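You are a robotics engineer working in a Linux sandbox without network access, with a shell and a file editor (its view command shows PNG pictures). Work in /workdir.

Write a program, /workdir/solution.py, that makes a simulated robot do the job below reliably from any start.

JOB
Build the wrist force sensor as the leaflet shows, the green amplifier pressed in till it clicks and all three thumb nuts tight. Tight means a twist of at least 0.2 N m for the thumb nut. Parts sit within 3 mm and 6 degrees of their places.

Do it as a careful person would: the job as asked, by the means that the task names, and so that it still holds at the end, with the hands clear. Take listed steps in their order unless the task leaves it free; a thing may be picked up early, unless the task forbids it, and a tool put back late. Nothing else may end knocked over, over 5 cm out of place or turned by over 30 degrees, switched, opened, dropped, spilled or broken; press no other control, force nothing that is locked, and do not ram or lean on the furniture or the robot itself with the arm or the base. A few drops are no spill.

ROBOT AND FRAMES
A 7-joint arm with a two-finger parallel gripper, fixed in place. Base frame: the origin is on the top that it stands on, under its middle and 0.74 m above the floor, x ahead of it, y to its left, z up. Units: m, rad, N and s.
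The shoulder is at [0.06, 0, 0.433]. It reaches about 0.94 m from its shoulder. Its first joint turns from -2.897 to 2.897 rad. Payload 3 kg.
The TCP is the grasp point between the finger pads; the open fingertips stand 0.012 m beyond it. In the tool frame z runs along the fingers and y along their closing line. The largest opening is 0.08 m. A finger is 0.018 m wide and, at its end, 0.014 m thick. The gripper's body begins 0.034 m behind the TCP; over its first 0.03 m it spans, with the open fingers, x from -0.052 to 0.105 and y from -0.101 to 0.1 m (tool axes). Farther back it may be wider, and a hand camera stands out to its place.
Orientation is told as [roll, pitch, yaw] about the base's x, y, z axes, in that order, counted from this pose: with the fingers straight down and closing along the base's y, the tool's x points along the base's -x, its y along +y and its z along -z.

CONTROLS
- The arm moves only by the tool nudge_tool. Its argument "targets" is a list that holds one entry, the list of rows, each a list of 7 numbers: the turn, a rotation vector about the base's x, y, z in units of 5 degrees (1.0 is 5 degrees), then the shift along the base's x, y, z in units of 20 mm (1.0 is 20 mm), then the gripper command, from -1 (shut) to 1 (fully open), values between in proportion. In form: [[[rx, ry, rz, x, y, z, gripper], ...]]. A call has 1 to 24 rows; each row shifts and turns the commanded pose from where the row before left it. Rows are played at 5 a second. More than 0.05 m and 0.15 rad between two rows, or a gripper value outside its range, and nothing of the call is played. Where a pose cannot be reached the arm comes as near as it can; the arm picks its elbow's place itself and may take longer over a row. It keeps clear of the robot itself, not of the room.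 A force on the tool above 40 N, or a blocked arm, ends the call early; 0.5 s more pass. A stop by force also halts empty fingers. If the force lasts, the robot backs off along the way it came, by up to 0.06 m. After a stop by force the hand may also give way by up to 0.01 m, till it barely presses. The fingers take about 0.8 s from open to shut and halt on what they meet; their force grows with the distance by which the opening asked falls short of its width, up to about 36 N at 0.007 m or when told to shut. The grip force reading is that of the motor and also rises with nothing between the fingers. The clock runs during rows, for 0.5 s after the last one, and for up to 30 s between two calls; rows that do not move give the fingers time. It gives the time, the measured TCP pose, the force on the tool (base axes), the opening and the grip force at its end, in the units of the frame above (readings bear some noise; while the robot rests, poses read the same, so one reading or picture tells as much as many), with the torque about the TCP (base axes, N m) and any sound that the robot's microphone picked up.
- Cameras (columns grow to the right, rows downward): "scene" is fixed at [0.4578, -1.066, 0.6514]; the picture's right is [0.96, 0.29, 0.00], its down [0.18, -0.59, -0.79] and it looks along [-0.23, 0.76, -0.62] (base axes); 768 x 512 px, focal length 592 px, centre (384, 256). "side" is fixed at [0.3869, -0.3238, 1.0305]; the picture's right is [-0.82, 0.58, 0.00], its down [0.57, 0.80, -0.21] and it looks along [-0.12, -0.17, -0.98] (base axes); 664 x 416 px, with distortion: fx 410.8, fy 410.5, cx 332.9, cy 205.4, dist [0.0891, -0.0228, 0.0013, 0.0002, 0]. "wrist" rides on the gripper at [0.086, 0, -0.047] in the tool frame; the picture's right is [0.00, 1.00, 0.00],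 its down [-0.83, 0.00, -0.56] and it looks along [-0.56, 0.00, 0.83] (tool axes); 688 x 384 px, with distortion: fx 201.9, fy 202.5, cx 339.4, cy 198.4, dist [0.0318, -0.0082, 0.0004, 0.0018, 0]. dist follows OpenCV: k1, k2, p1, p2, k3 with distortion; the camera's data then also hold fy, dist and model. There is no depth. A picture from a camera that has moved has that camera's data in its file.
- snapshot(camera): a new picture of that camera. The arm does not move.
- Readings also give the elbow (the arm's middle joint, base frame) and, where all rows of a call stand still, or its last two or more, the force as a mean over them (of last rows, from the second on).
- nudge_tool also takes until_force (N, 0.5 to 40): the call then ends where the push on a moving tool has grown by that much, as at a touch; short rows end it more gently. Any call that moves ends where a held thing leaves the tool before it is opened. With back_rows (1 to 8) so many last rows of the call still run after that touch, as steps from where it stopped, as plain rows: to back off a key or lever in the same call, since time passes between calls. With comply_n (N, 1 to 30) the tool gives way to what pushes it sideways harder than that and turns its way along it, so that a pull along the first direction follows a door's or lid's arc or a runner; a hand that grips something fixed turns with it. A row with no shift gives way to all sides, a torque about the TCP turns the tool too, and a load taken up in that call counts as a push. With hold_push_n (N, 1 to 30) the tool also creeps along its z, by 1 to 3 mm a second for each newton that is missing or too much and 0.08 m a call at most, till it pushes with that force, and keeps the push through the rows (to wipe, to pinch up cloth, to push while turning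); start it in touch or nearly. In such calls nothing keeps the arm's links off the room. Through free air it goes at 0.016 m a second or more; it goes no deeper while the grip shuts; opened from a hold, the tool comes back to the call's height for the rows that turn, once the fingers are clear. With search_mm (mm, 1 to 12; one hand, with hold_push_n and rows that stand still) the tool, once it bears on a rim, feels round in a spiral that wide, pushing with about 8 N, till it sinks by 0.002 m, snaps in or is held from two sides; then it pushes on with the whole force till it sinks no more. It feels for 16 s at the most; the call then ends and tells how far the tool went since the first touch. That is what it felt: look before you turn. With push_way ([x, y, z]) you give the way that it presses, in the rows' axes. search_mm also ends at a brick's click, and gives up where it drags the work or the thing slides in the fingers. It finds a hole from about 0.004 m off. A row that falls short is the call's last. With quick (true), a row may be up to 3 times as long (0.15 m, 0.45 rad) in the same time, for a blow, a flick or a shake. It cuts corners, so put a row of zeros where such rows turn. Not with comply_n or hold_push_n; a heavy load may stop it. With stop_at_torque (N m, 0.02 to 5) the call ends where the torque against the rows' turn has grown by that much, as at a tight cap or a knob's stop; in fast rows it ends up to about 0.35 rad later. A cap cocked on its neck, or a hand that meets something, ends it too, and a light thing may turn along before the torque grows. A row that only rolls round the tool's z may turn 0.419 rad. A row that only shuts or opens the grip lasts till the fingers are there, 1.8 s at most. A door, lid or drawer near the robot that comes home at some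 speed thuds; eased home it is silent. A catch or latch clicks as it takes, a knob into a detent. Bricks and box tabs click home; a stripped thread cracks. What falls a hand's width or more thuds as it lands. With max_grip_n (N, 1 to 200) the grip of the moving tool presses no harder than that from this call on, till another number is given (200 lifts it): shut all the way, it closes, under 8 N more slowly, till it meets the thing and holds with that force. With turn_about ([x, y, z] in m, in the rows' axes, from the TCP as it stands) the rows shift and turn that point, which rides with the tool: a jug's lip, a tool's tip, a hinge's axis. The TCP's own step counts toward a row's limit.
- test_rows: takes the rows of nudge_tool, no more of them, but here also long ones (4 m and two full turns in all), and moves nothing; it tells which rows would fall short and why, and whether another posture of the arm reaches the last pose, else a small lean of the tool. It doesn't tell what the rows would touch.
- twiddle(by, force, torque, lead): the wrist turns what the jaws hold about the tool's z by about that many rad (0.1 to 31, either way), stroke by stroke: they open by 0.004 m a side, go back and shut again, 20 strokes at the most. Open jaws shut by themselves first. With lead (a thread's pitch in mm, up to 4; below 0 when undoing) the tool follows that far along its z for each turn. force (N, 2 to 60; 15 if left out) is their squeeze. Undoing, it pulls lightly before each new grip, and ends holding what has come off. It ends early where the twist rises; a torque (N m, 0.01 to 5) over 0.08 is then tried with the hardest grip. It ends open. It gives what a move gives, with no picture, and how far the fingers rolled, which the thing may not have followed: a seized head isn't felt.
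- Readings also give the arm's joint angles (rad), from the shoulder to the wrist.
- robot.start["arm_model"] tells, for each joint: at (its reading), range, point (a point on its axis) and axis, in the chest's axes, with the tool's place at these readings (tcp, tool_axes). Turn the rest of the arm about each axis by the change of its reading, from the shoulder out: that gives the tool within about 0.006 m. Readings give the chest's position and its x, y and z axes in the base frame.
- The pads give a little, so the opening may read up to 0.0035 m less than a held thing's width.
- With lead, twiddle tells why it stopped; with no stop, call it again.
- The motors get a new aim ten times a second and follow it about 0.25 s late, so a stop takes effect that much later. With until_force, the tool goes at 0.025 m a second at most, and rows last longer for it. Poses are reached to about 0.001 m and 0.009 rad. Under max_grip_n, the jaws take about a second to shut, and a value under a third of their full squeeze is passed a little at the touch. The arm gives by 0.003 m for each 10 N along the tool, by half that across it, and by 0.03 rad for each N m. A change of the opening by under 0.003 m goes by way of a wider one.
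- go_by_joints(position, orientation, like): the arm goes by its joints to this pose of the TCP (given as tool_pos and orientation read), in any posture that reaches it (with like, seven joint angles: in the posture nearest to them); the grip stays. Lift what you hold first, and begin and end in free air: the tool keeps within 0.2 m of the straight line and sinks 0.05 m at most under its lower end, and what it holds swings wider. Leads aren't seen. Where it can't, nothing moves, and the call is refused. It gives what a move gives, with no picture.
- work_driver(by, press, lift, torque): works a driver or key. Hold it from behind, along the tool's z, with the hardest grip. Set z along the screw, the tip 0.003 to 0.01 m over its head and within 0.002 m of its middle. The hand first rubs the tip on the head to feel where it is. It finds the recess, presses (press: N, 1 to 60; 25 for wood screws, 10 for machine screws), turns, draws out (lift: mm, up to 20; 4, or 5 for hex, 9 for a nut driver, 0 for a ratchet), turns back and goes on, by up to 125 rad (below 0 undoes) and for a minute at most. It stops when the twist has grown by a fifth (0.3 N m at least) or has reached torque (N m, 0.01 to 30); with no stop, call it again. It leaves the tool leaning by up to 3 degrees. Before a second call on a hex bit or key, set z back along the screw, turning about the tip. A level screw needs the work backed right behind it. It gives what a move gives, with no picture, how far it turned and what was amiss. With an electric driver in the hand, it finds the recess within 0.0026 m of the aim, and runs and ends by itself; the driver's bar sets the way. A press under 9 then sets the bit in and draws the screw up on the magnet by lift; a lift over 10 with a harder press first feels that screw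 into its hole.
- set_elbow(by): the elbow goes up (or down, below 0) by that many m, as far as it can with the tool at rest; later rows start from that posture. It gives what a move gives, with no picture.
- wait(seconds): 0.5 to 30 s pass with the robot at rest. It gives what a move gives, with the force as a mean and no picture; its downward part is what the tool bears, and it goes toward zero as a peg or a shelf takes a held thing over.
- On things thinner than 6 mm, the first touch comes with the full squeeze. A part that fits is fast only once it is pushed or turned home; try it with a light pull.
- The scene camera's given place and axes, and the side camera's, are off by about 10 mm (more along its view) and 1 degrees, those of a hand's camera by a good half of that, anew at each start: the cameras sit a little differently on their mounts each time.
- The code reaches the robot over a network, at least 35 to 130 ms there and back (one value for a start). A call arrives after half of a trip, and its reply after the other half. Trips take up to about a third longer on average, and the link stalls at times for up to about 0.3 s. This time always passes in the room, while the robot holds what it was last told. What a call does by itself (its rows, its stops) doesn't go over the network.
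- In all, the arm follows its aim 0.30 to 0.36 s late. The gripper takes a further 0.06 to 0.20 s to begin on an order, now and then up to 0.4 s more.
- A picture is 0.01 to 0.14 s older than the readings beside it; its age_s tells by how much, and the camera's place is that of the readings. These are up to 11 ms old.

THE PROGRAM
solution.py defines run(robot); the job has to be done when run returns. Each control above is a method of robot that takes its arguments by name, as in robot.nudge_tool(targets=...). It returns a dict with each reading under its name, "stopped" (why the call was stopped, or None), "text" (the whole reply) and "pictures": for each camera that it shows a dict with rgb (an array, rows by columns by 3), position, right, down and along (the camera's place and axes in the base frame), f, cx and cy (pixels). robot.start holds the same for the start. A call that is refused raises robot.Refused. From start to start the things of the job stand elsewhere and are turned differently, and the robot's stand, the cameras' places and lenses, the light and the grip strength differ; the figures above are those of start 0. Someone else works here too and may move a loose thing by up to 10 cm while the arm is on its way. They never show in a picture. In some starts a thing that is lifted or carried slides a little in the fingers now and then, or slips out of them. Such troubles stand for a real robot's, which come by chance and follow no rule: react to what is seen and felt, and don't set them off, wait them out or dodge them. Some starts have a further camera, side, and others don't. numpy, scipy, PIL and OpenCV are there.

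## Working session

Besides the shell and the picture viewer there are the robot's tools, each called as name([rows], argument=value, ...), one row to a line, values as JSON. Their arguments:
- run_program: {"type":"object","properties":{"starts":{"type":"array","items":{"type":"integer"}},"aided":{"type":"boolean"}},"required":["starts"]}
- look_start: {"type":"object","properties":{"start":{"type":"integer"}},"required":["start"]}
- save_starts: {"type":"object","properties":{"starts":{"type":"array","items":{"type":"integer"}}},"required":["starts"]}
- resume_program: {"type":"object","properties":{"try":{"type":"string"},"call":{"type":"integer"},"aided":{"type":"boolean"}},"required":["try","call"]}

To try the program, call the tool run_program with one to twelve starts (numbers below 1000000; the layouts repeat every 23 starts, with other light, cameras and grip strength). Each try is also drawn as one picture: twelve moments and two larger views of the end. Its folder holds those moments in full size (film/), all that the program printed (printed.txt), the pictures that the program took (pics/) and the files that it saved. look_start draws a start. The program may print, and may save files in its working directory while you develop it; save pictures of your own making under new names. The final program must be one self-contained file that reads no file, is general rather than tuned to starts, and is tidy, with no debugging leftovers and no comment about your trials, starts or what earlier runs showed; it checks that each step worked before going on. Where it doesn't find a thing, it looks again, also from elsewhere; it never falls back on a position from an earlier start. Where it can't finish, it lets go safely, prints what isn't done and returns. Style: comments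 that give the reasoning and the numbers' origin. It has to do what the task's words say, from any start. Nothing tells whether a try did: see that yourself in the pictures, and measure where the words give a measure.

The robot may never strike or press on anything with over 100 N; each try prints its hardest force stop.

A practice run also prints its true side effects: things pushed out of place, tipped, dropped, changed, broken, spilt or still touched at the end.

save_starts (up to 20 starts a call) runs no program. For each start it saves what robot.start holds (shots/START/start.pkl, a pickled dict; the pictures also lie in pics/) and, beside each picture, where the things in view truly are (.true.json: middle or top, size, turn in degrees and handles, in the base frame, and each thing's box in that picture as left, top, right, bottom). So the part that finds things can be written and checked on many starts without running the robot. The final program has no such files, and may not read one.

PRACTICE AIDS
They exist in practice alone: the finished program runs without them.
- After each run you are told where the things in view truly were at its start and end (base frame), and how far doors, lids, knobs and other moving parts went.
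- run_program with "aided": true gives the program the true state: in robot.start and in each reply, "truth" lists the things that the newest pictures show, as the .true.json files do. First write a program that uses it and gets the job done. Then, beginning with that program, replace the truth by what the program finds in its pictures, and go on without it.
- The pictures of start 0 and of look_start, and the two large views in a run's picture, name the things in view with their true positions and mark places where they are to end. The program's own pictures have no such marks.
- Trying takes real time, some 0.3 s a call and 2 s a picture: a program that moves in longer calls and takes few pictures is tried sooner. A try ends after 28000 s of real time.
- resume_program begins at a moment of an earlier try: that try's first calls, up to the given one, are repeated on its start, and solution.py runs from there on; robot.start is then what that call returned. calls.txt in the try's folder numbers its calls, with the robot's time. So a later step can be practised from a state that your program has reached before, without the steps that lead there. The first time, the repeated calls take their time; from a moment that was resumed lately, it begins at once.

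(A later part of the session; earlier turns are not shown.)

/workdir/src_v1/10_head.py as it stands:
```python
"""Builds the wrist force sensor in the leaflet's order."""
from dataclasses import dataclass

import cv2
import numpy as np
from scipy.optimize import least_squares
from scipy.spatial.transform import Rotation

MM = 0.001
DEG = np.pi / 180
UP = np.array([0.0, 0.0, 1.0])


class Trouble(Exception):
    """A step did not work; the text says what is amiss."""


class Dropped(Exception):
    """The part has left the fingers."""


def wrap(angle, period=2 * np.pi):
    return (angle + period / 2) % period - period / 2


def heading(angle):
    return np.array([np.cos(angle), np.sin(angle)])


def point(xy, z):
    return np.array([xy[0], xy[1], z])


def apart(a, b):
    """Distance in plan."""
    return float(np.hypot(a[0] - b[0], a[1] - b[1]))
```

View /workdir/v/a.png

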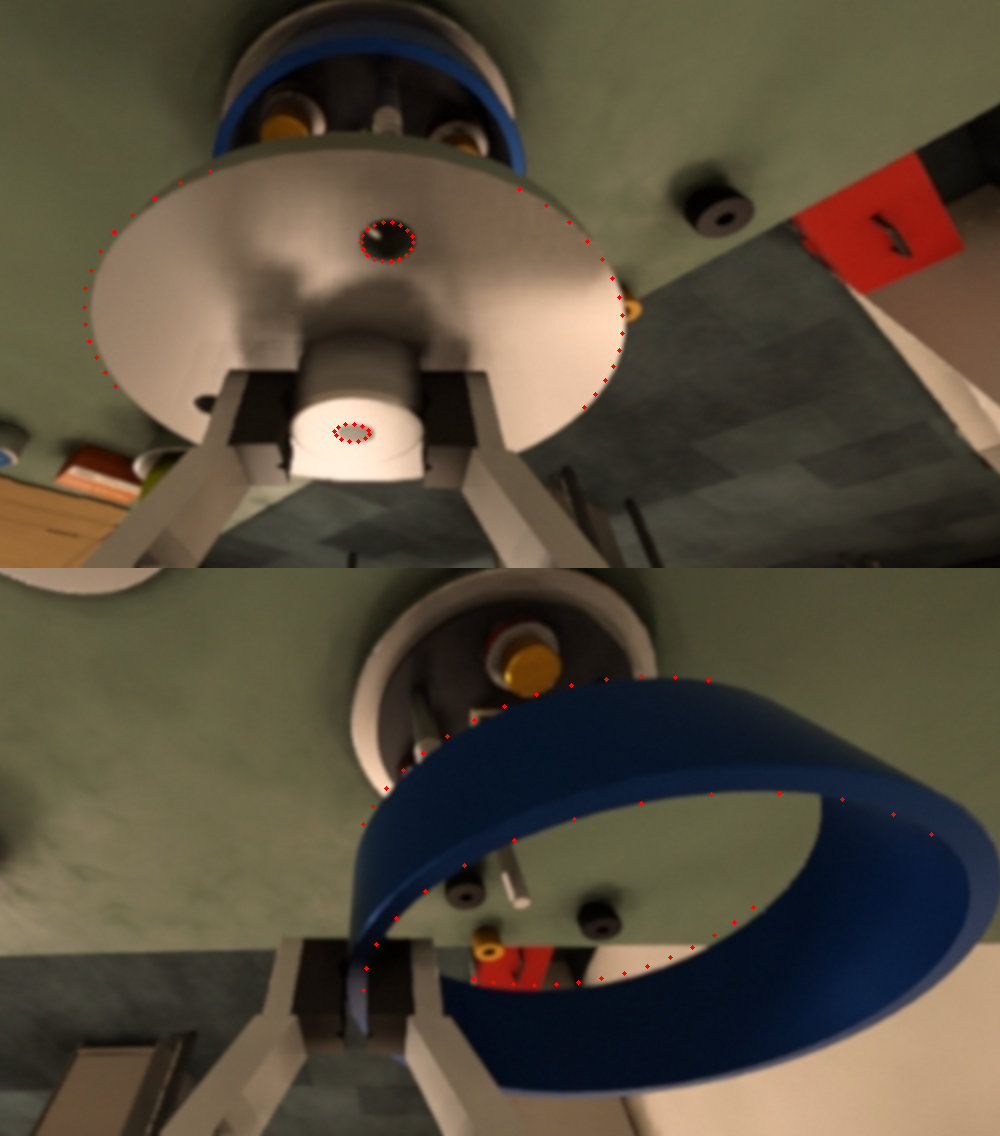

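```bash
cd /workdir && ls && wc -l src/*.py && cat src/10_head.py src/15_parts.py src/20_arm.py
```

```text
__pycache__
base.py
cal.pkl
dev.py
geo.py
kin.py
lib.py
mk.sh
mont.py
pics
probe_lib.py
probe_slip.py
run_probe.py
runs
shots
show.py
slipstat.py
solution.py
src
src_v1
start0
t1.py
t10.py
t11.py
t12.py
t13.py
t14.py
t2.py
t3.py
t4.py
t5.py
t6.py
t7.py
t8.py
t9.py
v
x.pkl
   46 src/10_head.py
  114 src/15_parts.py
  263 src/20_arm.py
   94 src/30_view.py
  104 src/35_fit.py
  109 src/40_find.py
  122 src/50_bench.py
   68 src/60_plan.py
  184 src/70_build.py
 1104 total
"""Builds the wrist force sensor in the leaflet's order.

The hand's camera finds the flange and the parts. Each part is measured again from close by, carried
low and round the sensor, and set in by feel; then the step is checked. A part that gets away is
looked for, stood upright on the bench and taken again.
"""
from dataclasses import dataclass
from functools import cache

import cv2
import numpy as np
from scipy.optimize import least_squares
from scipy.spatial.transform import Rotation

MM = 0.001
DEG = np.pi / 180
UP = np.array([0.0, 0.0, 1.0])


class Trouble(Exception):
    """The work cannot go on; the text says what is amiss."""


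class Dropped(Exception):
    """The part has left the fingers."""


def wrap(angle, period=2 * np.pi):
    return (angle + period / 2) % period - period / 2


def heading(angle):
    return np.array([np.cos(angle), np.sin(angle)])


def bearing(origin, p):
    return np.arctan2(p[1] - origin[1], p[0] - origin[0])


def apart(a, b):
    """Distance in plan."""
    return float(np.hypot(a[0] - b[0], a[1] - b[1]))


def point(xy, z):
    return np.array([xy[0], xy[1], z])


# ---------------------------------------------------------------- the kit

# Sizes as measured in close pictures and with the fingers; heights count from the bench.
RIM_R, RIM_Z = 66 * MM, 15.5 * MM            # the flange's metal rim
DISC_R, DISC_Z = 55 * MM, 21.7 * MM          # the black disc on it
SOCKET_HALF, SOCKET_Z = 13 * MM, 26 * MM     # middle line of the cream socket's frame
STUD_CIRCLE, STUD_R, STUD_Z = 42 * MM, 4 * MM, 78 * MM
POCKET_CIRCLE = 38 * MM                      # the pockets lie midway between the studs
THIRDS = np.arange(3) * 120 * DEG
RING_WALL = 58.1 * MM                        # radius of the middle of the ring's wall
BOSS_Z, PIN_Z = 21 * MM, 25 * MM             # the tops of the plate's boss and of a cell's pin
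BORE_R = 4.8 * MM                            # the holes in the plate and the bushes
NUT_HOME = 68 * MM                           # a tight nut's foot, on the bush
PITCH = 1.25                                 # mm, the usual one for the studs' 8 mm


@dataclass(frozen=True)
class Kind:
    name: str
    colour: str
    radius: float    # of the body
    height: float    # of the body, without a pin or boss
    width: float     # where the fingers take it
    grip: float      # height of the fingertips over its foot
    entry: float     # height of its foot where it meets its place in the sensor
    seat: float      # height of its foot when it is set in


# Each grip is as low as it can be with the hand's body, which begins 46 mm behind the fingertips,
# still above the studs when the part is seated. So a cell goes by its pin.
AMPLIFIER = Kind("amplifier", "green", *np.array([12.5, 16, 21, 8.5, 26, 22]) * MM)
CELL = Kind("load cell", "metal", *np.array([12.7, 16, 8, 18, 22, 16]) * MM)
CAP = Kind("load cap", "yellow", *np.array([8.5, 11.5, 18, 3, 41, 34]) * MM)
RING = Kind("housing ring", "blue", *np.array([60.3, 30, 4.3, 20, 22, 16]) * MM)
PLATE = Kind("tool plate", "metal", *np.array([60.8, 7, 29.4, 10, 78, 46]) * MM)
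BUSH = Kind("preload bush", "yellow", *np.array([9.8, 14.7, 20, 4, 78, 53]) * MM)
NUT = Kind("thumb nut", "black", *np.array([12.4, 16, 26, 4, 78, 76]) * MM)
KINDS = (AMPLIFIER, CELL, CAP, RING, PLATE, BUSH, NUT)
LARGE = (RING, PLATE)

# Half sections, from the middle of the foot round to the top: radius and height in mm, and whether
# the stretch up to that corner is a marking: the chip, the red band, a hole.
SECTIONS = {
    AMPLIFIER: [(0, 0, 0), (10.5, 0, 0), (10.5, 16, 0), (4.6, 16, 0), (0, 16, 1)],
    CELL: [(0, 0, 0), (12.7, 0, 0), (12.7, 9.5, 0), (12.7, 15, 1), (12, 16, 0), (4, 16, 0), (4, 25, 0), (0, 25, 0)],
    CAP: [(0, 0, 0), (4.3, 0, 1), (8.5, 0, 0), (8.5, 11.5, 0), (0, 11.5, 0)],
    RING: [(56, 0, 0), (60.3, 0, 0), (60.3, 30, 0), (56, 30, 0), (56, 0, 0)],
    PLATE: [(0, 0, 0), (60.8, 0, 0), (60.8, 7, 0), (14.7, 7, 0), (14.7, 21, 0), (0, 21, 0)],
    BUSH: [(0, 0, 0), (4.8, 0, 1), (9.8, 0, 0), (9.8, 14.7, 0), (4.8, 14.7, 0), (0, 14.7, 1)],
    NUT: [(0, 0, 0), (9, 0, 0), (9, 4, 0), (12.6, 4, 0), (12.6, 16, 0), (0, 16, 0)],
}


@cache
def skin(kind):
    """Patches of a part's surface, from the middle of its body: places, normals times area, and markings."""
    count, size = (48, 12) if kind in LARGE else (16, 4)
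    angles = (np.arange(count) + 0.5) * 2 * np.pi / count
    rounds = outward = np.c_[heading(angles).T, np.zeros(count)]
    if kind is AMPLIFIER:   # it is square
        rounds = rounds / abs(rounds).max(1, keepdims=True)
        outward = np.trunc(rounds * 1.01)
    places, normals, marks = [], [], []
    for (r0, z0, _), (r1, z1, marked) in zip(SECTIONS[kind], SECTIONS[kind][1:]):
        steps = int(np.ceil(np.hypot(r1 - r0, z1 - z0) / size))
        for share in (np.arange(steps) + 0.5) / steps:
            r, z = r0 + share * (r1 - r0), z0 + share * (z1 - z0)
            places.append((r * rounds + z * UP) * MM - kind.height / 2 * UP)
            normals.append(((z1 - z0) * outward - (r1 - r0) * UP) * 2 * np.pi * r / count / steps)
            marks += [marked] * count
    return np.concatenate(places), np.concatenate(normals), np.array(marks, bool)


@dataclass(eq=False)
class Part:
    """A part and its pose: the middle of its body, and its axes, of which z points to its top."""
    kind: Kind
    middle: np.ndarray
    axes: np.ndarray
    detail: float = 0.0   # how large it showed when last seen, in pixels to the metre

    @property
    def xy(self):
        return self.middle[:2]

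    @property
    def yaw(self):
        return bearing((0, 0), self.axes[:, 0])

    @property
    def tilt(self):
        return np.arccos(np.clip(self.axes[2, 2], -1, 1))

    @property
    def foot(self):
        return self.points[:, 2].min()

    @property
    def stands(self):
        """Whether it stands upright on the bench. No part can rest there at a small tilt."""
        return self.tilt < (5 if self.kind in LARGE else 25) * DEG and self.middle[2] < self.kind.height / 2 + 3 * MM

    @property
    def points(self):
        return self.middle + skin(self.kind)[0] @ self.axes.T

    def moved(self, shift, turn):
        return Part(self.kind, shift + turn @ self.middle, turn @ self.axes)


def standing(kind, xy, yaw=0.0, foot=0.0):
    return Part(kind, point(xy, foot + kind.height / 2), Rotation.from_euler("z", yaw).as_matrix())


# ---------------------------------------------------------------- the arm

FINGERS_DOWN = np.diag([-1.0, 1.0, -1.0])   # the tool's axes at orientation zero
SHOULDER = np.array([0.06, 0.0])
TIP = 12 * MM        # the fingertips stand this far beyond the TCP
TRAVEL_Z = 0.135     # TCP height at which a held part clears the studs and the robot's stand
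HOVER_Z = 0.095      # TCP height at which the empty fingers just clear the studs
GATE = 0.35          # from this radius on, every posture reaches and the hand can spin freely


def attitude(yaw, lean=0.0):
    """Tool axes with a level closing line. A lean above zero raises the camera."""
    return Rotation.from_euler("yz", np.transpose([lean, yaw])).as_matrix() @ FINGERS_DOWN


def yaw_and_lean(axes):
    yaw = np.arctan2(-axes[0, 1], axes[1, 1])
    return np.array([yaw, np.arctan2(-axes[:2, 2] @ heading(yaw), -axes[2, 2])])


def polar(p):
    return apart(p, SHOULDER), bearing(SHOULDER, p)


def gate(p):
    """The nearest place, p itself or outward of it, from which the arm may travel."""
    radius, angle = polar(p)
    return point(SHOULDER + max(radius, GATE) * heading(angle), p[2])


def rolled(joints):
    return abs(joints[4]) > 1.2


def over(p, joints):
    """Where the arm arrives for p. With the forearm rolled, it can come straight down anywhere."""
    above = point(p, max(p[2], TRAVEL_Z))
    return above if rolled(joints) else gate(above)


class Kinematics:
    """The arm's model, used to choose postures that stay off the joints' ends."""

    def __init__(self, start):
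        model = start["arm_model"]
        chest = np.array(start["chest position"])
        self.home = np.array(model["at"])
        self.low, self.high = np.array(model["range"]).T
        self.points = np.array(model["point"]) + chest
        self.axes = np.array(model["axis"]) / np.linalg.norm(model["axis"], axis=1)[:, None]
        self.tcp = np.array(model["tcp"]) + chest
        self.tool = np.array(model["tool_axes"]).T

    def forward(self, joints):
        """TCP, tool axes and Jacobian."""
        turns = Rotation.from_rotvec(self.axes * (joints - self.home)[:, None]).as_matrix()
        rot, shift = np.eye(3), np.zeros(3)
        axes, points = [], []
        for turn, axis, p in zip(turns, self.axes, self.points):
            axes.append(rot @ axis)
            points.append(rot @ p + shift)
            shift = shift + rot @ (p - turn @ p)
            rot = rot @ turn
        tcp = rot @ self.tcp + shift
        return tcp, rot @ self.tool, np.r_[np.cross(axes, tcp - points).T, np.transpose(axes)]

    def solve(self, p, axes, seed):
        """Joints near seed for this pose, or None. The fifth joint keeps closest to its seed."""
        weight = np.array([1, 1, 1, 0.2, 0.2, 0.2])
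        pull = np.diag([1, 0.2, 2, 0.2, 6, 0.2, 0.2]) * 2e-6
        joints = np.clip(seed, self.low, self.high)
        for _ in range(40):
            at, now, jacobian = self.forward(joints)
            error = weight * np.r_[p - at, Rotation.from_matrix(axes @ now.T).as_rotvec()]
            jacobian = jacobian * weight[:, None]
            step = np.linalg.solve(jacobian.T @ jacobian + pull + 0.02 * (error @ error) * np.eye(7),
                                   jacobian.T @ error + pull @ (seed - joints))
            joints = np.clip(joints + step / max(1, np.abs(step).max() / 0.3), self.low, self.high)
            if np.abs(step).max() < 1e-3:
                break
        return joints if np.linalg.norm(error) < 2 * MM else None

    def margin(self, joints):
        return min((joints - self.low).min(), (self.high - joints).min())

    def seed(self, p, axes):
        """Roughly the plain posture: elbow up, and the wrist on the shoulder's side of the hand."""
        angle, middle = polar(p)[1], (self.low[6] + self.high[6]) / 2
        return np.array([angle, 0.4, 0, 2.5, 0, 0.2, middle + wrap(angle - yaw_and_lean(axes)[0] - middle)])

    def chain(self, poses, joints):
        """The joints at each of these poses in turn, or None if one is out of reach from the one before."""
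        chain = []
        for p, axes in poses:
            joints = self.solve(p, axes, joints)
            if joints is None or self.margin(joints) < 0.08:
                return None
            chain.append(joints)
        return chain

    def posture(self, places, axes):
        """Joints over the first of these places, from which they can all be reached, or None.

        The plain posture cannot come nearer than about 0.29 m. There the forearm is rolled to put
        the wrist outside, to that side for which the last joint can make up.
        """
        plain = self.seed(places[0], axes)
        roll = 2.3 * np.sign(plain[6] - (self.low[6] + self.high[6]) / 2)
        for seed in (plain, plain + roll * np.array([0, 0, 0, 0, 1, 0, -1])):
            chain = self.chain([(p, axes) for p in (over(places[0], seed), *places)], seed)
            if chain and all(abs(joints[4] - seed[4]) < 0.7 for joints in chain):
                return chain[0]
        return None

    def unrolled(self, joints):
        """The plain posture at the gate outside this rolled one, with the hand turned much the same."""
        at, axes, _ = self.forward(joints)
        seed = self.seed(at, axes)
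        seed[6] = np.clip(joints[6] + joints[4], self.low[6] + 0.2, self.high[6] - 0.2)
        return self.solve(gate(at), attitude(seed[0] - seed[6], yaw_and_lean(axes)[1]), seed)

    def legs(self, first, last):
        """Cuts a level move into short legs, since a long one by the joints strays from its way."""
        start, goal = self.forward(first)[0], self.forward(last)[0]
        (r0, b0), (r1, b1) = polar(start), polar(goal)
        count = int(np.ceil(max(0.1, abs(r1 - r0) / 0.18, abs(last[4] - first[4]) / 1.0)))
        for share in np.arange(1, count) / count:
            seed = first + share * (last - first)
            via = point(SHOULDER + (r0 + share * (r1 - r0)) * heading(b0 + share * (b1 - b0)), goal[2])
            joints = self.solve(via, self.forward(seed)[1], seed)
            yield seed if joints is None or np.abs(joints - seed).max() > 0.6 else joints
        yield last


class Arm:
    """Keeps the commanded pose (aim), as the rows of a nudge count from it."""

    def __init__(self, robot):
        self.robot = robot
        self.kinematics = Kinematics(robot.start)
        self.reading = robot.start
        self.aim, self.aim_axes = self.at, self.axes
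        self.jaw = 1.0
        self.holding = None   # the width of what the fingers hold
        self.snapped = False

    @property
    def at(self):
        return np.array(self.reading["tool_pos"])

    @property
    def axes(self):
        return Rotation.from_euler("xyz", self.reading["orientation"]).as_matrix() @ FINGERS_DOWN

    @property
    def joints(self):
        return np.array(self.reading["joint angles"])

    @property
    def width(self):
        return self.reading["gripper_width"]

    @property
    def force(self):
        return np.array(self.reading.get("mean force", self.reading["ft_force"]))

    def call(self, control, **arguments):
        self.reading = getattr(self.robot, control)(**arguments)
        text = self.reading["text"]
        self.snapped |= any("heard" in line and ("snap" in line or "click" in line) for line in text.splitlines())
        if self.reading["stopped"] or control == "twiddle" or "hold_push_n" in arguments:
            self.aim, self.aim_axes = self.at, self.axes
        if self.holding and ("left the tool" in text or self.width < 0.4 * self.holding):
            self.holding = None
            raise Dropped
        return self.reading

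    def follow(self, poses, step=0.025, still=0, **options):
        """Goes straight from pose to pose, step metres a row. Tells whether it got there unhindered."""
        rows, last, last_axes = [], self.aim, self.aim_axes
        for p, axes in poses:
            shift, turn = p - last, Rotation.from_matrix(axes @ last_axes.T).as_rotvec()
            count = int(np.ceil(max(np.linalg.norm(shift) / step, np.linalg.norm(turn) / 0.13) - 0.004))
            if count:
                rows += [[*(turn / count / (5 * DEG)).tolist(), *(shift / count / 0.02).tolist(), self.jaw]] * count
                last, last_axes = p, axes
        rows += [[0.0] * 6 + [self.jaw]] * still
        for first in range(0, len(rows), 24):
            reply = self.call("nudge_tool", targets=[rows[first:first + 24]], **options)
            if reply["stopped"] or "out of reach" in reply["text"]:
                self.aim, self.aim_axes = self.at, self.axes
                return False
        self.aim, self.aim_axes = last, last_axes
        return True

    def move(self, p, axes=None, **options):
        start, start_axes = self.aim, self.aim_axes
        if self.follow([(p, start_axes if axes is None else axes)], **options):
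            return True
        if axes is None and "on the row's line" in self.reading["text"]:   # a touch leaves the aim on that line
            way = (p - start) / np.linalg.norm(p - start)
            self.aim, self.aim_axes = start + way * ((self.at - start) @ way), start_axes
        return False

    def shift(self, by, **options):
        return self.move(self.aim + by, **options)

    def rise(self, z):
        return self.move(point(self.aim, max(self.aim[2], z)))

    def settle(self, p):
        """The joints stick, and leave the tool up to 1 mm off its aim: aim off until it is there."""
        for _ in range(4):
            if apart(p, self.at) < 0.45 * MM or np.linalg.norm(self.force) > 4:
                break
            self.shift(0.6 * point(p - self.at, 0).clip(-2 * MM, 2 * MM), still=1)

    def pause(self, rows=2, **options):
        return self.call("nudge_tool", targets=[[[0.0] * 6 + [self.jaw]] * rows], **options)

    def open(self, opening):
        self.holding = None
        self.jaw = float(np.clip(opening / 0.04 - 1, -1, 1))
        self.pause()

    def grip(self, force):
        self.jaw = -1.0
        self.pause(max_grip_n=force)

    def swing(self, joints):
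        """Goes by the joints to this posture, keeping its height."""
        if joints is None:
            return False
        for leg in self.kinematics.legs(self.joints, joints):
            p, axes, _ = self.kinematics.forward(leg)
            orientation = Rotation.from_matrix(axes @ FINGERS_DOWN).as_euler("xyz")
            try:
                self.call("go_by_joints", position=p.tolist(), orientation=orientation.tolist(), like=leg.tolist())
            except self.robot.Refused:
                return False
            if self.reading["stopped"]:
                return False
            self.aim, self.aim_axes = p, axes
        return True

    def withdraw(self, z):
        """Rises, and goes out to the gate in the plain posture."""
        if rolled(self.joints) and not (self.rise(TRAVEL_Z) and self.swing(self.kinematics.unrolled(self.joints))):
            return False
        return self.rise(HOVER_Z) and self.move(gate(point(self.aim, z)))

    def travel(self, p, axes, joints, z=TRAVEL_Z):
        """Goes round the robot's foot, no lower than z, to a pose in free air by the posture chosen for it."""
        plain = self.kinematics.unrolled(joints) if rolled(joints) else joints
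        if plain is None:
            return False
        place, turn, _ = self.kinematics.forward(plain)
        z = max(z, place[2], self.aim[2])
        stages = [self.kinematics.solve(point(place, z), turn, plain)] if z > place[2] + 10 * MM else []
        stages += [plain, joints] if rolled(joints) else [plain]
        return self.withdraw(z) and all(map(self.swing, stages)) and self.move(p, axes)
```

```bash
cd /workdir && cat src/30_view.py src/35_fit.py src/40_find.py
```

```text
# ---------------------------------------------------------------- pictures

class View:
    """A picture and its camera. The mount is that camera's error: a shift and a rotation vector."""

    def __init__(self, picture, mount=(0.0,) * 6, fingertip=None):
        self.fingertip = fingertip
        self.rgb = np.asarray(picture["rgb"])[..., :3].astype(np.float32)
        self.given_place = np.array(picture["position"], float)
        axes = np.transpose([picture["right"], picture["down"], picture["along"]])
        self.given_axes = Rotation.from_matrix(axes).as_matrix()
        self.focal = np.array([picture["f"], picture.get("fy", picture["f"])])
        self.middle = np.array([picture["cx"], picture["cy"]])
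        self.distortion = np.array(picture.get("dist", [0.0] * 5), float)
        self.set_mount(mount)
        # The root evens out the grain and the contrast of edges between dark and bright things.
        self.even = cv2.GaussianBlur(np.sqrt(self.rgb * 255), (0, 0), 0.6)
        red, green, blue = cv2.split(np.log(cv2.GaussianBlur(self.rgb, (0, 0), 0.9) + 4))
        # Ratios of the channels do not change with light and shade. Counted from the bench's own
        # colour, the commonest mild green, they do not change with the camera's cast either.
        colour = np.dstack([green - (red + blue) / 2, red - blue, (red + green + blue) / 3])
        mild = colour[(abs(colour[..., 0] - 0.19) < 0.08) & (colour[..., 1] > -0.2)]
        colour -= np.median(mild, axis=0) if len(mild) > 100 else (0.17, 0.1, 4.5)
        self.green, self.warm, self.bright = cv2.split(colour)
        self.bench = (abs(self.green) < 0.075) & (self.warm > -0.14) & (self.warm < 0.2)

    @property
    def finger_row(self):
        """The hand's camera sees the hand itself from this row down."""
        return self.project(self.fingertip)[1]

    def set_mount(self, mount):
        self.place = self.given_place + self.given_axes @ mount[:3]
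        self.axes = self.given_axes @ Rotation.from_rotvec(mount[3:]).as_matrix()

    def project(self, points):
        """Pixels of these points; those behind the camera or far to its side land off the picture."""
        local = (points - self.place) @ self.axes
        x, y = np.moveaxis(local[..., :2] / np.maximum(local[..., 2:], 1e-4), -1, 0).clip(-2.3, 2.3)
        k1, k2, p1, p2, _ = self.distortion
        square = np.minimum(x * x + y * y, 5)
        gain = 1 + k1 * square + k2 * square ** 2
        return np.stack([x * gain + 2 * p1 * x * y + p2 * (square + 2 * x * x),
                         y * gain + 2 * p2 * x * y + p1 * (square + 2 * y * y)], -1) * self.focal + self.middle

    def ground(self, pixel, z):
        """Where the ray through a pixel meets the level z, or None."""
        plain = (np.array([[pixel]], float) - self.middle) / self.focal
        ray = self.axes @ np.r_[cv2.undistortPoints(plain, np.eye(3), self.distortion).ravel(), 1]
        return (self.place + ray * (z - self.place[2]) / ray[2])[:2] if ray[2] < -0.2 else None

    def inside(self, pixels):
        return np.all((pixels > 2) & (pixels < np.array(self.rgb.shape[1::-1]) - 3), axis=-1)

    def sample(self, layer, points):
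        """A layer's values at these points, zero outside the picture."""
        return read_pixels(layer, self.project(points))


def read_pixels(layer, pixels):
    grid = pixels.reshape(-1, pixels.shape[-2], 2).astype(np.float32)
    values = cv2.remap(layer.astype(np.float32, copy=False), grid, None, cv2.INTER_LINEAR)
    return values.reshape(pixels.shape[:-1] + layer.shape[2:])


def level_grid(centre, half, cell, z):
    steps = np.arange(-half, half + cell / 2, cell)
    x, y = np.meshgrid(steps + centre[0], steps + centre[1])
    return np.dstack([x, y, np.full_like(x, z)])


def flange_guesses(view, centre=SHOULDER, half=0.76):
    """The likeliest places of the flange: a dark, colourless disc with a pale middle on the bench."""
    cell = 4 * MM
    grid = level_grid(centre, half, cell, DISC_Z)

    def mean(layer, inner, outer):
        radius = np.linalg.norm(level_grid((0, 0), np.ceil(outer / cell) * cell, cell, 0), axis=2)
        kernel = (radius >= inner) & (radius <= outer)
        return cv2.filter2D(view.sample(layer, grid), -1, kernel / kernel.sum())

    grey = (view.green < -0.07) & (abs(view.warm) < 0.35)
    pale_middle = mean(view.bright, 0.009, 0.016) - mean(view.bright, 0.02, 0.028)
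    dark = mean(view.bright, 0.078, 0.1) - mean(view.bright, 0.02, 0.05)
    score = (np.minimum(mean(grey, 0, 0.06), mean(view.bench, 0.078, 0.1))
             + 0.5 * pale_middle.clip(-0.5, 0.5) + 0.5 * dark.clip(-0.5, 0.3))
    guesses = []
    while len(guesses) < 3 and score.max() > 0.55:
        best = grid.reshape(-1, 3)[score.argmax()]
        guesses.append((float(score.max()), best[:2]))
        score[np.linalg.norm(grid - best, axis=2) < 0.09] = 0
    return guesses


# An outline is a table of points on level edges: x, y, z, the outward direction, and the kind of edge.
ANY, BRIGHT_OUTSIDE, DARK_OUTSIDE, LINE = 0, 1, -1, 2


def circle(centre, radius, z, kind=ANY, angles=np.arange(0, 360, 10) * DEG):
    return np.column_stack(np.broadcast_arrays(centre[0] + radius * np.cos(angles),
                                               centre[1] + radius * np.sin(angles), z, angles, kind))


def far_arc(view, centre, radius, z, kind=ANY):
    """The side of a top edge that is seen against the background."""
    away = np.arctan2(centre[1] - view.given_place[1], centre[0] - view.given_place[0])
    return circle(centre, radius, z, kind, away + np.linspace(-100, 100, 26) * DEG)


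def square(centre, half, z, yaw, kind=ANY):
    sides = np.repeat(yaw + np.arange(4) * 90 * DEG, 7)
    along = np.tile(np.linspace(-0.7, 0.7, 7), 4) * half
    outline = circle(centre, half, z, kind, sides)
    outline[:, :2] += (along * heading(sides + 90 * DEG)).T
    return outline


def find_edges(view, outline, reach):
    """Looks reach pixels to either side of each point. Gives the edge's pixels, normals, and which count."""
    pixels = view.project(outline[:, :3])
    along = view.project(outline[:, :3] + np.c_[heading(outline[:, 3] + 90 * DEG).T, 0 * outline[:, 3]] * 1e-4)
    along = (along - pixels) / np.maximum(np.linalg.norm(along - pixels, axis=1), 1e-9)[:, None]
    normals = along[:, ::-1] * (-1, 1)
    steps = np.arange(-reach - 2, reach + 2.1, 0.5)
    lines = pixels[:, None] + steps[:, None] * normals[:, None]
    profile = np.mean([read_pixels(view.even, lines + k * along[:, None]) for k in (-1, 0, 1)], axis=0)
    rise = profile[:, 5:-1] - profile[:, 1:-5]
    ridge = (2 * profile[:, 3:-3] - profile[:, :-6] - profile[:, 6:]).mean(2)
    kind = outline[:, 4:]
    score = np.select([kind == ANY, kind == LINE], [np.sqrt((rise ** 2).mean(2)), ridge], kind * rise.mean(2))
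    best = score.argmax(1).clip(1, score.shape[1] - 2)
    before, peak, after = (score[np.arange(len(best)), best + k] for k in (-1, 0, 1))
    offset = steps[3:-3][best] + 0.25 * (before - after) / np.minimum(before - 2 * peak + after, -1e-6)
    good = (peak > 5) & (peak >= np.maximum(before, after)) & view.inside(pixels)   # the grain is about 2
    return pixels + offset[:, None] * normals, normals, good


def fit(views, shape, guess, spread, reaches):
    """Fits shape(values, view), an outline, to the edges in the views, searching ever more narrowly.

    spread is how far each value may be off its guess. Gives the values, and the share of the
    outline that lies on an edge.
    """
    values, spread = np.array(guess, float), np.array(spread, float)
    for reach in reaches:
        edges = [find_edges(view, shape(values, view), reach) for view in views]

        def misses(trial):
            outlines = (shape(trial, view)[:, :3] for view in views)
            return np.concatenate([((view.project(outline) - pixels) * normals).sum(1)[good]
                                   for view, outline, (pixels, normals, good) in zip(views, outlines, edges)]
                                  + [0.2 * (trial - guess) / spread])

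        values = least_squares(misses, values, loss="cauchy", f_scale=reach / 6, x_scale=spread, max_nfev=10).x
    on_edge = (abs(misses(values)[:-len(values)]) < 0.8).sum()
    return values, on_edge / max(1, sum(view.inside(edge[0]).sum() for view, edge in zip(views, edges)))


def calibrate(views, guess):
    """Measures the flange and the error of the hand camera's mount together, from views all round.

    Gives the flange's centre, the direction of the stud that the socket faces, and the mount.
    """
    spots = [flange_guesses(view, guess, 0.14) for view in views]
    sights = [(view, view.project(point(spot[0][1], DISC_Z))) for view, spot in zip(views, spots) if spot]
    if len(sights) < 3:
        raise Trouble("the flange is not to be seen")
    spread = np.r_[[6 * MM] * 3, [DEG] * 3, 0.1, 0.1]   # the mount's error as the robot's data give it

    def rough(values):
        for view in views:
            view.set_mount(values[:6])
        return np.concatenate([view.project(point(values[6:], DISC_Z)) - pixel for view, pixel in sights]
                              + [2 * values[:6] / spread[:6]])

    start = least_squares(rough, np.r_[np.zeros(6), guess], loss="cauchy", f_scale=3, x_scale=spread).x
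    centre = start[6:]

    def paleness(yaw):
        """The socket's frame repeats every 90 degrees and the pockets every 120: one yaw suits both."""
        pockets = [circle(centre + POCKET_CIRCLE * heading(yaw + turn + 60 * DEG), 7 * MM, DISC_Z - 3 * MM)
                   for turn in THIRDS]
        return sum(view.sample(view.bright, outline[:, :3]).mean() for view in views
                   for outline in (square(centre, SOCKET_HALF, SOCKET_Z, yaw), np.concatenate(pockets)))

    def shape(values, view):
        view.set_mount(values[:6])
        return np.concatenate([square(values[6:8], SOCKET_HALF, SOCKET_Z, values[8], LINE),
                               far_arc(view, values[6:8], DISC_R, DISC_Z, BRIGHT_OUTSIDE),
                               far_arc(view, values[6:8], RIM_R, RIM_Z)])

    yaw = max(np.arange(0, 360, 3) * DEG, key=paleness)
    values, share = fit(views, shape, np.r_[start, yaw], np.r_[spread, 1], (5, 3, 2, 2))
    if share < 0.5:
        raise Trouble("the flange is not to be seen")
    return values[6:8], values[8], values[:6]


# ---------------------------------------------------------------- finding the parts

def silhouette(view, xy, *rings):
    """The picture's outline of a round thing, given as (radius, z) rings."""
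    edges = np.concatenate([circle(xy, *ring)[::2, :3] for ring in rings])
    return cv2.convexHull(view.project(edges).astype(np.float32))


def top_face(kind, xy):
    """Points on a part's top that show its colour."""
    return circle(xy, {RING: RING_WALL, PLATE: 28 * MM}.get(kind, 0.7 * kind.radius), kind.height)[:, :3]


def centroid(polygon):
    moments = cv2.moments(polygon)
    return np.array([moments["m10"], moments["m01"]]) / max(moments["m00"], 1e-9)


def colour_masks(view):
    """The pixels of each colour of part. The limits lie midway between that colour and the bench's."""
    black = (view.bright < -1.0) & (view.green < 0.05) | (view.bright < -0.5) & (view.green < -0.06)
    return {"green": (view.green > 0.17) & (view.warm < 0.1),
            "metal": (view.green < -0.07) & ((view.bright > -0.5) | (view.warm > 0.3)),
            "yellow": (view.warm > 0.6) & (view.green > -0.15),
            "blue": view.warm < -0.5,
            "black": black & (abs(view.warm) < 0.25)}


def match_blob(view, mask, blob, kind):
    """The part of this kind whose silhouette the blob is, or None."""
    rings = [(kind.radius, 0), (kind.radius, kind.height)]
    if kind is CELL:   # its foot is lost in the shade, and its pin stands out
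        rings = [(kind.radius, 7 * MM), rings[1], (2.5 * MM, PIN_Z)]
    pixel = centroid(blob)
    xy = seen = view.ground(pixel, kind.height / 2)
    for _ in range(2):   # perspective shifts a large silhouette's centroid off its middle
        if xy is None or polar(xy)[0] > 0.9:
            return None
        shape = silhouette(view, xy, *rings)
        back = view.ground(centroid(shape), kind.height / 2)
        xy = None if back is None else xy + seen - back
    common = cv2.intersectConvexConvex(shape, blob)[0]
    if xy is None or common < 0.65 * (cv2.contourArea(shape) + cv2.contourArea(blob) - common):
        return None
    rim = shape[:, 0] - pixel
    size = np.linalg.norm(rim, axis=1, keepdims=True)
    top = top_face(kind, xy)
    # Pictures on the leaflet have the same colours, but no bench round them.
    if read_pixels(view.bench, pixel + rim * (1.2 + 3 / size)).mean() < 0.55 or view.sample(mask, top).mean() < 0.8:
        return None
    if kind in (CAP, BUSH):   # both are yellow, but only a bush has a dark hole on top
        hole = view.sample(view.bright, circle(xy, 2 * MM, kind.height)[:, :3]).min()
        if (hole < np.median(view.sample(view.bright, top)) - 0.45) != (kind is BUSH):
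            return None
    return Part(kind, point(xy, kind.height / 2), np.eye(3), size.min() / kind.radius)


def find_parts(view, hidden):
    """The loose parts that stand wholly in view, outside the hidden pixels."""
    parts = []
    border = cv2.dilate(hidden.astype(np.uint8), np.ones((3, 3)))
    for colour, mask in colour_masks(view).items():
        kinds = [kind for kind in KINDS if kind.colour == colour]
        mask = cv2.morphologyEx((mask & ~hidden).astype(np.uint8), cv2.MORPH_CLOSE, np.ones((3, 3)))
        for contour in cv2.findContours(mask, cv2.RETR_LIST, cv2.CHAIN_APPROX_NONE)[0]:
            whole = view.inside(contour[:, 0]).all() and not border[contour[:, 0, 1], contour[:, 0, 0]].any()
            if whole and cv2.contourArea(contour, oriented=True) < -8:
                corners = contour + np.array([[-0.4, 0], [0.4, 0], [0, -0.4], [0, 0.4]])   # pixels have a width
                blob = cv2.convexHull(corners.reshape(-1, 2).astype(np.float32))
                parts += filter(None, (match_blob(view, mask.astype(np.float32), blob, kind) for kind in kinds))
    return parts


def outline_of(kind, view, xy, yaw, swell, foot=0.0):
    """The edges that show well in any light. Blur makes a thing look larger or smaller by the swell."""
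    top = foot + kind.height
    if kind is AMPLIFIER:   # its top, and the chip on it
        return np.concatenate([square(xy, 9.9 * MM + swell, top, yaw), square(xy, 4.6 * MM, top, yaw, BRIGHT_OUTSIDE)])
    if kind is CELL:
        return circle(xy, kind.radius + swell, top)
    outline = [far_arc(view, xy, kind.radius + swell, top)]
    if kind is BUSH:
        outline.append(circle(xy, BORE_R, top, BRIGHT_OUTSIDE)[::2])
    if kind is RING:
        inner = far_arc(view, xy, 2 * RING_WALL - kind.radius - swell, top)
        outline.append(circle(xy, 2 * RING_WALL - kind.radius - swell, top, ANY, inner[:, 3] + np.pi))
    if kind is PLATE:
        outline += [circle(xy + STUD_CIRCLE * heading(yaw + turn), BORE_R, top, BRIGHT_OUTSIDE)[::3] for turn in THIRDS]
        outline.append(circle(xy, 3.7 * MM, foot + BOSS_Z, BRIGHT_OUTSIDE)[::3])
    return np.concatenate(outline)


def measure(view, part):
    """The standing part as its edges in a close view place it, or None if it is not there."""
    kind, xy = part.kind, part.xy

    def likeness(yaw):
        if kind is AMPLIFIER:   # a square reaches farthest at its corners
            corners = circle(xy, 11.5 * MM, kind.height, ANY, yaw + np.arange(45, 360, 90) * DEG)
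            return view.sample(view.green, corners[:, :3]).sum()
        holes = [circle(xy + STUD_CIRCLE * heading(yaw + turn), 3 * MM, kind.height) for turn in THIRDS]
        return -view.sample(view.bright, np.concatenate(holes)[:, :3]).sum()

    yaw = max(np.arange(0, 120, 2) * DEG, key=likeness) if kind in (AMPLIFIER, PLATE) else 0.0
    values, share = fit([view], lambda v, view: outline_of(kind, view, v[:2], v[2], v[3]),
                        [*xy, yaw, 0], [5 * MM, 5 * MM, 0.3, 0.3 * MM], (5, 3, 2))
    return standing(kind, values[:2], values[2]) if share > 0.55 else None
```

```bash
cd /workdir && cat src/50_bench.py src/60_plan.py
```

```text
# ---------------------------------------------------------------- what stands where

STAND = np.array([[-0.2, -0.135, 0.07], [0.147, 0.2, 0.1]])   # corners of the plate that carries the robot
KEEP_OFF = 15 * MM     # the arm's controller holds the gripper's body this far from that plate
MAP_CELL, MAP_HALF = 8 * MM, 0.64


def block(*corners):
    """Points about 8 mm apart on the edges of a hand's piece, from its (x, y, z) corners in mm."""
    return np.concatenate([np.linspace(a, b, int(np.linalg.norm(np.subtract(a, b)) / 8) + 2)
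                           for a, b in zip(corners, corners[1:] + corners[:1])]) * MM


def slab(x0, x1, half, z):
    return block((x0, -half, z), (x1, -half, z), (x1, half, z), (x0, half, z))


# The hand in the tool's axes, from the robot's data and from pictures of it.
HAND_BODY = np.concatenate([slab(-15, 15, 101, -34), slab(-5, 5, 101, -34), slab(-19, 19, 101, -50),
                            slab(-25, 25, 101, -72), slab(-30, 30, 101, -92), slab(-52, -34, 17, -43),
                            slab(-52, -34, 17, -64), slab(-52, -34, 17, -85), slab(-55, 55, 60, -130)])
HAND_CAMERA = np.concatenate([block((72, y, -47), (90, y, -37), (105, y, -55), (85, y, -75), (40, y, -100))
                              for y in (-14, 0, 14)])


def finger_points(opening):
    """The fingers are 14 mm thick at their ends and 26 mm at the hand."""
    gap = opening / MM / 2
    finger = np.concatenate([block((-9, gap, z), (9, gap, z), (9, gap + thick, z), (-9, gap + thick, z))
                             for z, thick in ((12, 14), (2, 15), (-10, 19), (-22, 24))])
    return np.concatenate([finger, finger * (1, -1, 1)])


def stand_distance(points):
    return np.linalg.norm(np.maximum(np.maximum(STAND[0] - points, points - STAND[1]), 0), axis=1)


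def tubes(kind, xy, foot=0.0):
    """A part as upright tubes: place, inner radius, outer radius, top."""
    outer = 15.6 * MM if kind is AMPLIFIER else kind.radius   # to the corners of its foot
    body = [(xy, 2 * RING_WALL - outer if kind is RING else 0, outer, foot + kind.height)]
    if kind in (CELL, PLATE):
        body.append((xy, 0, kind.width / 2, foot + (PIN_Z if kind is CELL else BOSS_Z)))
    return body


class Bench:
    """The flange, the loose parts, and a map of how high anything else on the bench may be."""

    def __init__(self, centre, yaw):
        self.centre, self.yaw = centre, yaw
        self.parts = []
        # Upright tubes (place, inner radius, outer radius, top) for the sensor as far as it is built.
        self.built = [(centre, 0, RIM_R, SOCKET_Z)] + [(self.stud(i), 0, STUD_R, STUD_Z) for i in range(3)]
        self.grid = level_grid(centre, MAP_HALF, MAP_CELL, 0)
        self.dark = np.zeros(self.grid.shape[:2], bool)
        self.heights = np.full(self.grid.shape[:2], 0.3, np.float32)
        self.bare = self.clutter = None

    def stud(self, index):
        return self.centre + STUD_CIRCLE * heading(self.yaw + THIRDS[index])

    def pocket(self, index):
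        return self.centre + POCKET_CIRCLE * heading(self.yaw + THIRDS[index] + 60 * DEG)

    def hidden(self, view):
        """The pixels of the hand, and those of the sensor as it will be when it is built."""
        hidden = np.zeros(view.bench.shape, np.uint8)
        hidden[int(view.finger_row):] = 1
        shape = silhouette(view, self.centre, (RIM_R, 0), (RIM_R, RIM_Z), (DISC_R, NUT.seat + NUT.height))
        return cv2.fillConvexPoly(hidden, shape.astype(np.int32), 1) > 0

    def notice(self, view):
        """Brings the list of parts up to date with this view. Gives the parts that it shows."""
        hidden = self.hidden(view)
        seen = find_parts(view, hidden)
        bare = cv2.erode((view.bench & ~hidden).astype(np.uint8), np.ones((3, 3)))
        self.parts = [part for part in self.parts if view.sample(bare, top_face(part.kind, part.xy)).mean() < 0.8]
        for new in seen:
            # No two parts stand within 20 mm of each other, and some kinds come only once.
            same = [old for old in self.parts if apart(old.xy, new.xy) < 0.02 and old.kind is not RING is not new.kind
                    or old.kind is new.kind and old.kind.count == 1]
            if all(new.detail > 0.8 * old.detail or apart(old.xy, new.xy) > 0.02 for old in same):
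                self.parts = [part for part in self.parts if part not in same] + [new]
        return seen

    def map_clutter(self, views):
        """Wherever a ray runs on to the bare bench, nothing stands as high as that ray."""
        for view in views:
            shown = np.arange(len(view.bench))[:, None] < view.finger_row
            self.dark |= view.sample(((view.warm < -0.12) | (view.bright < -0.6)) & shown, self.grid) > 0.5
            for z in (0.0, 0.03, 0.05, 0.07, 0.1, 0.14, 0.2):
                self.heights[(view.sample(view.bench & shown, self.grid + z * UP) > 0.9) & (self.heights > z)] = z
        # The kit's own parts, and what they hide, are accounted for one by one.
        for xy, radius in [(self.centre, RIM_R)] + [(part.xy, part.kind.radius) for part in self.parts]:
            self.heights[np.linalg.norm(self.grid[..., :2] - xy, axis=2) < max(radius + 10 * MM, 35 * MM)] = 0
        self.bare = cv2.morphologyEx((self.heights == 0).astype(np.uint8), cv2.MORPH_OPEN, np.ones((5, 5)))
        top = max(cv2.findContours(self.bare, cv2.RETR_EXTERNAL, cv2.CHAIN_APPROX_SIMPLE)[0], key=cv2.contourArea)
        top = cv2.erode(cv2.fillConvexPoly(np.zeros_like(self.bare), cv2.convexHull(top), 1), np.ones((3, 3)))
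        clutter = np.where(self.dark & (top == 0), 0, self.heights)   # beyond the bench's edge, dark is the floor
        clutter = cv2.morphologyEx(clutter, cv2.MORPH_OPEN, np.ones((3, 3)))
        self.clutter = cv2.GaussianBlur(cv2.dilate(clutter, np.ones((3, 3))), (0, 0), 1)

    def on_map(self, layer, points):
        return read_pixels(layer, (points[..., :2] - self.grid[0, 0, :2]) / MAP_CELL)

    def intrusion(self, points):
        """The share of these points that lie where something unknown may stand."""
        return np.clip((self.on_map(self.clutter, points) - points[:, 2]) / 0.02, 0, 1).mean()

    def clearance(self, points, skip=None):
        """The least distance from these points to the sensor and to the loose parts."""
        least = 1.0
        for xy, inner, outer, top in self.built + [tube for part in self.parts if part is not skip
                                                   for tube in tubes(part.kind, part.xy)]:
            if apart(xy, points[0]) < 0.3:
                radius = np.hypot(*(points[:, :2] - xy).T)
                aside = np.maximum(radius - outer, inner - radius)
                least = min(least, np.hypot(aside.clip(0), (points[:, 2] - top).clip(0)).min())
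        return least


# ---------------------------------------------------------------- choosing a grasp

@dataclass
class Grasp:
    tcp: np.ndarray
    yaw: float
    lean: float
    opening: float
    side: int                  # the ring is taken by its wall: on which side of the TCP its centre lies
    cost: float = 0.0
    joints: np.ndarray = None

    @property
    def axes(self):
        return attitude(self.yaw, self.lean)

    @property
    def hover(self):
        """Where the hand comes in from, along the fingers, and takes its close look."""
        return self.tcp - self.axes[:, 2] * (HOVER_Z - self.tcp[2] if self.lean == 0 else 0.09)


def grasps(part, lean):
    """Every way of taking the part with this lean."""
    kind = part.kind
    yaws = np.arange(0, 360, 15) * DEG
    if kind is AMPLIFIER:
        yaws = part.yaw + np.arange(0, 360, 90) * DEG
    if kind is PLATE:   # so that the fingers end up at least 20 degrees from every stud
        yaws = part.yaw + np.add.outer(np.arange(0, 360, 60), (-10, 0, 10)).ravel() * DEG
    # The point 7 mm behind the fingertips goes on the part's axis; their lowest corner sets the height.
    height = kind.grip + 7 * MM * np.cos(lean) + 9 * MM * abs(np.sin(lean))
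    for yaw in yaws:
        axes = attitude(yaw, lean)
        for side in (1, -1) if kind is RING else (0,):
            tcp = point(part.xy, height) - (TIP - 7 * MM) * axes[:, 2] - side * RING_WALL * axes[:, 1]
            for slack in (5 * MM, 2.5 * MM):
                yield Grasp(tcp, yaw, lean, kind.width + 2 * slack, side, cost=0.3 * (slack < 3 * MM))


def rate(bench, part, grasp):
    """Adds the cost of tight quarters to the grasp. Tells whether the hand fits in at all."""
    way = np.linspace(grasp.tcp, grasp.hover, 7)[[0, 1, 2, 4, 6], None]
    fingers, body, camera = ((piece @ grasp.axes.T + way).reshape(-1, 3)
                             for piece in (finger_points(grasp.opening), HAND_BODY, HAND_CAMERA))
    bulk = np.concatenate([body, camera])
    room = min(stand_distance(body).min() - KEEP_OFF, stand_distance(camera).min() - 4 * MM, bulk[:, 2].min())
    if room > 2 * MM:
        room = min(room, bench.clearance(fingers, part), bench.clearance(bulk) - 2 * MM)
    grasp.cost += max(0, 1 - room / (10 * MM)) * 3 + 30 * bench.intrusion(bulk)
    return room > 1.5 * MM


def plan_grasp(bench, arm, part, leans=np.array([0, -15, 15, -25, 30, 40, 50]) * DEG):
    """The roomiest grasp within reach, or None. The hand leans only where it does not fit upright."""
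    for lean in leans:
        fitting = [grasp for grasp in grasps(part, lean) if rate(bench, part, grasp)]
        # Of grasps that are much alike, that one wins which needs the least way and turn.
        for grasp in fitting:
            grasp.cost += (0.1 * abs(wrap(grasp.yaw - yaw_and_lean(arm.aim_axes)[0]))
                           + 0.4 * (apart(grasp.hover, arm.aim) > 0.02))
        for grasp in sorted(fitting, key=lambda grasp: grasp.cost)[:16]:
            grasp.joints = arm.kinematics.posture((grasp.hover, grasp.tcp), grasp.axes)
            if grasp.joints is not None:
                return grasp
    return None
```

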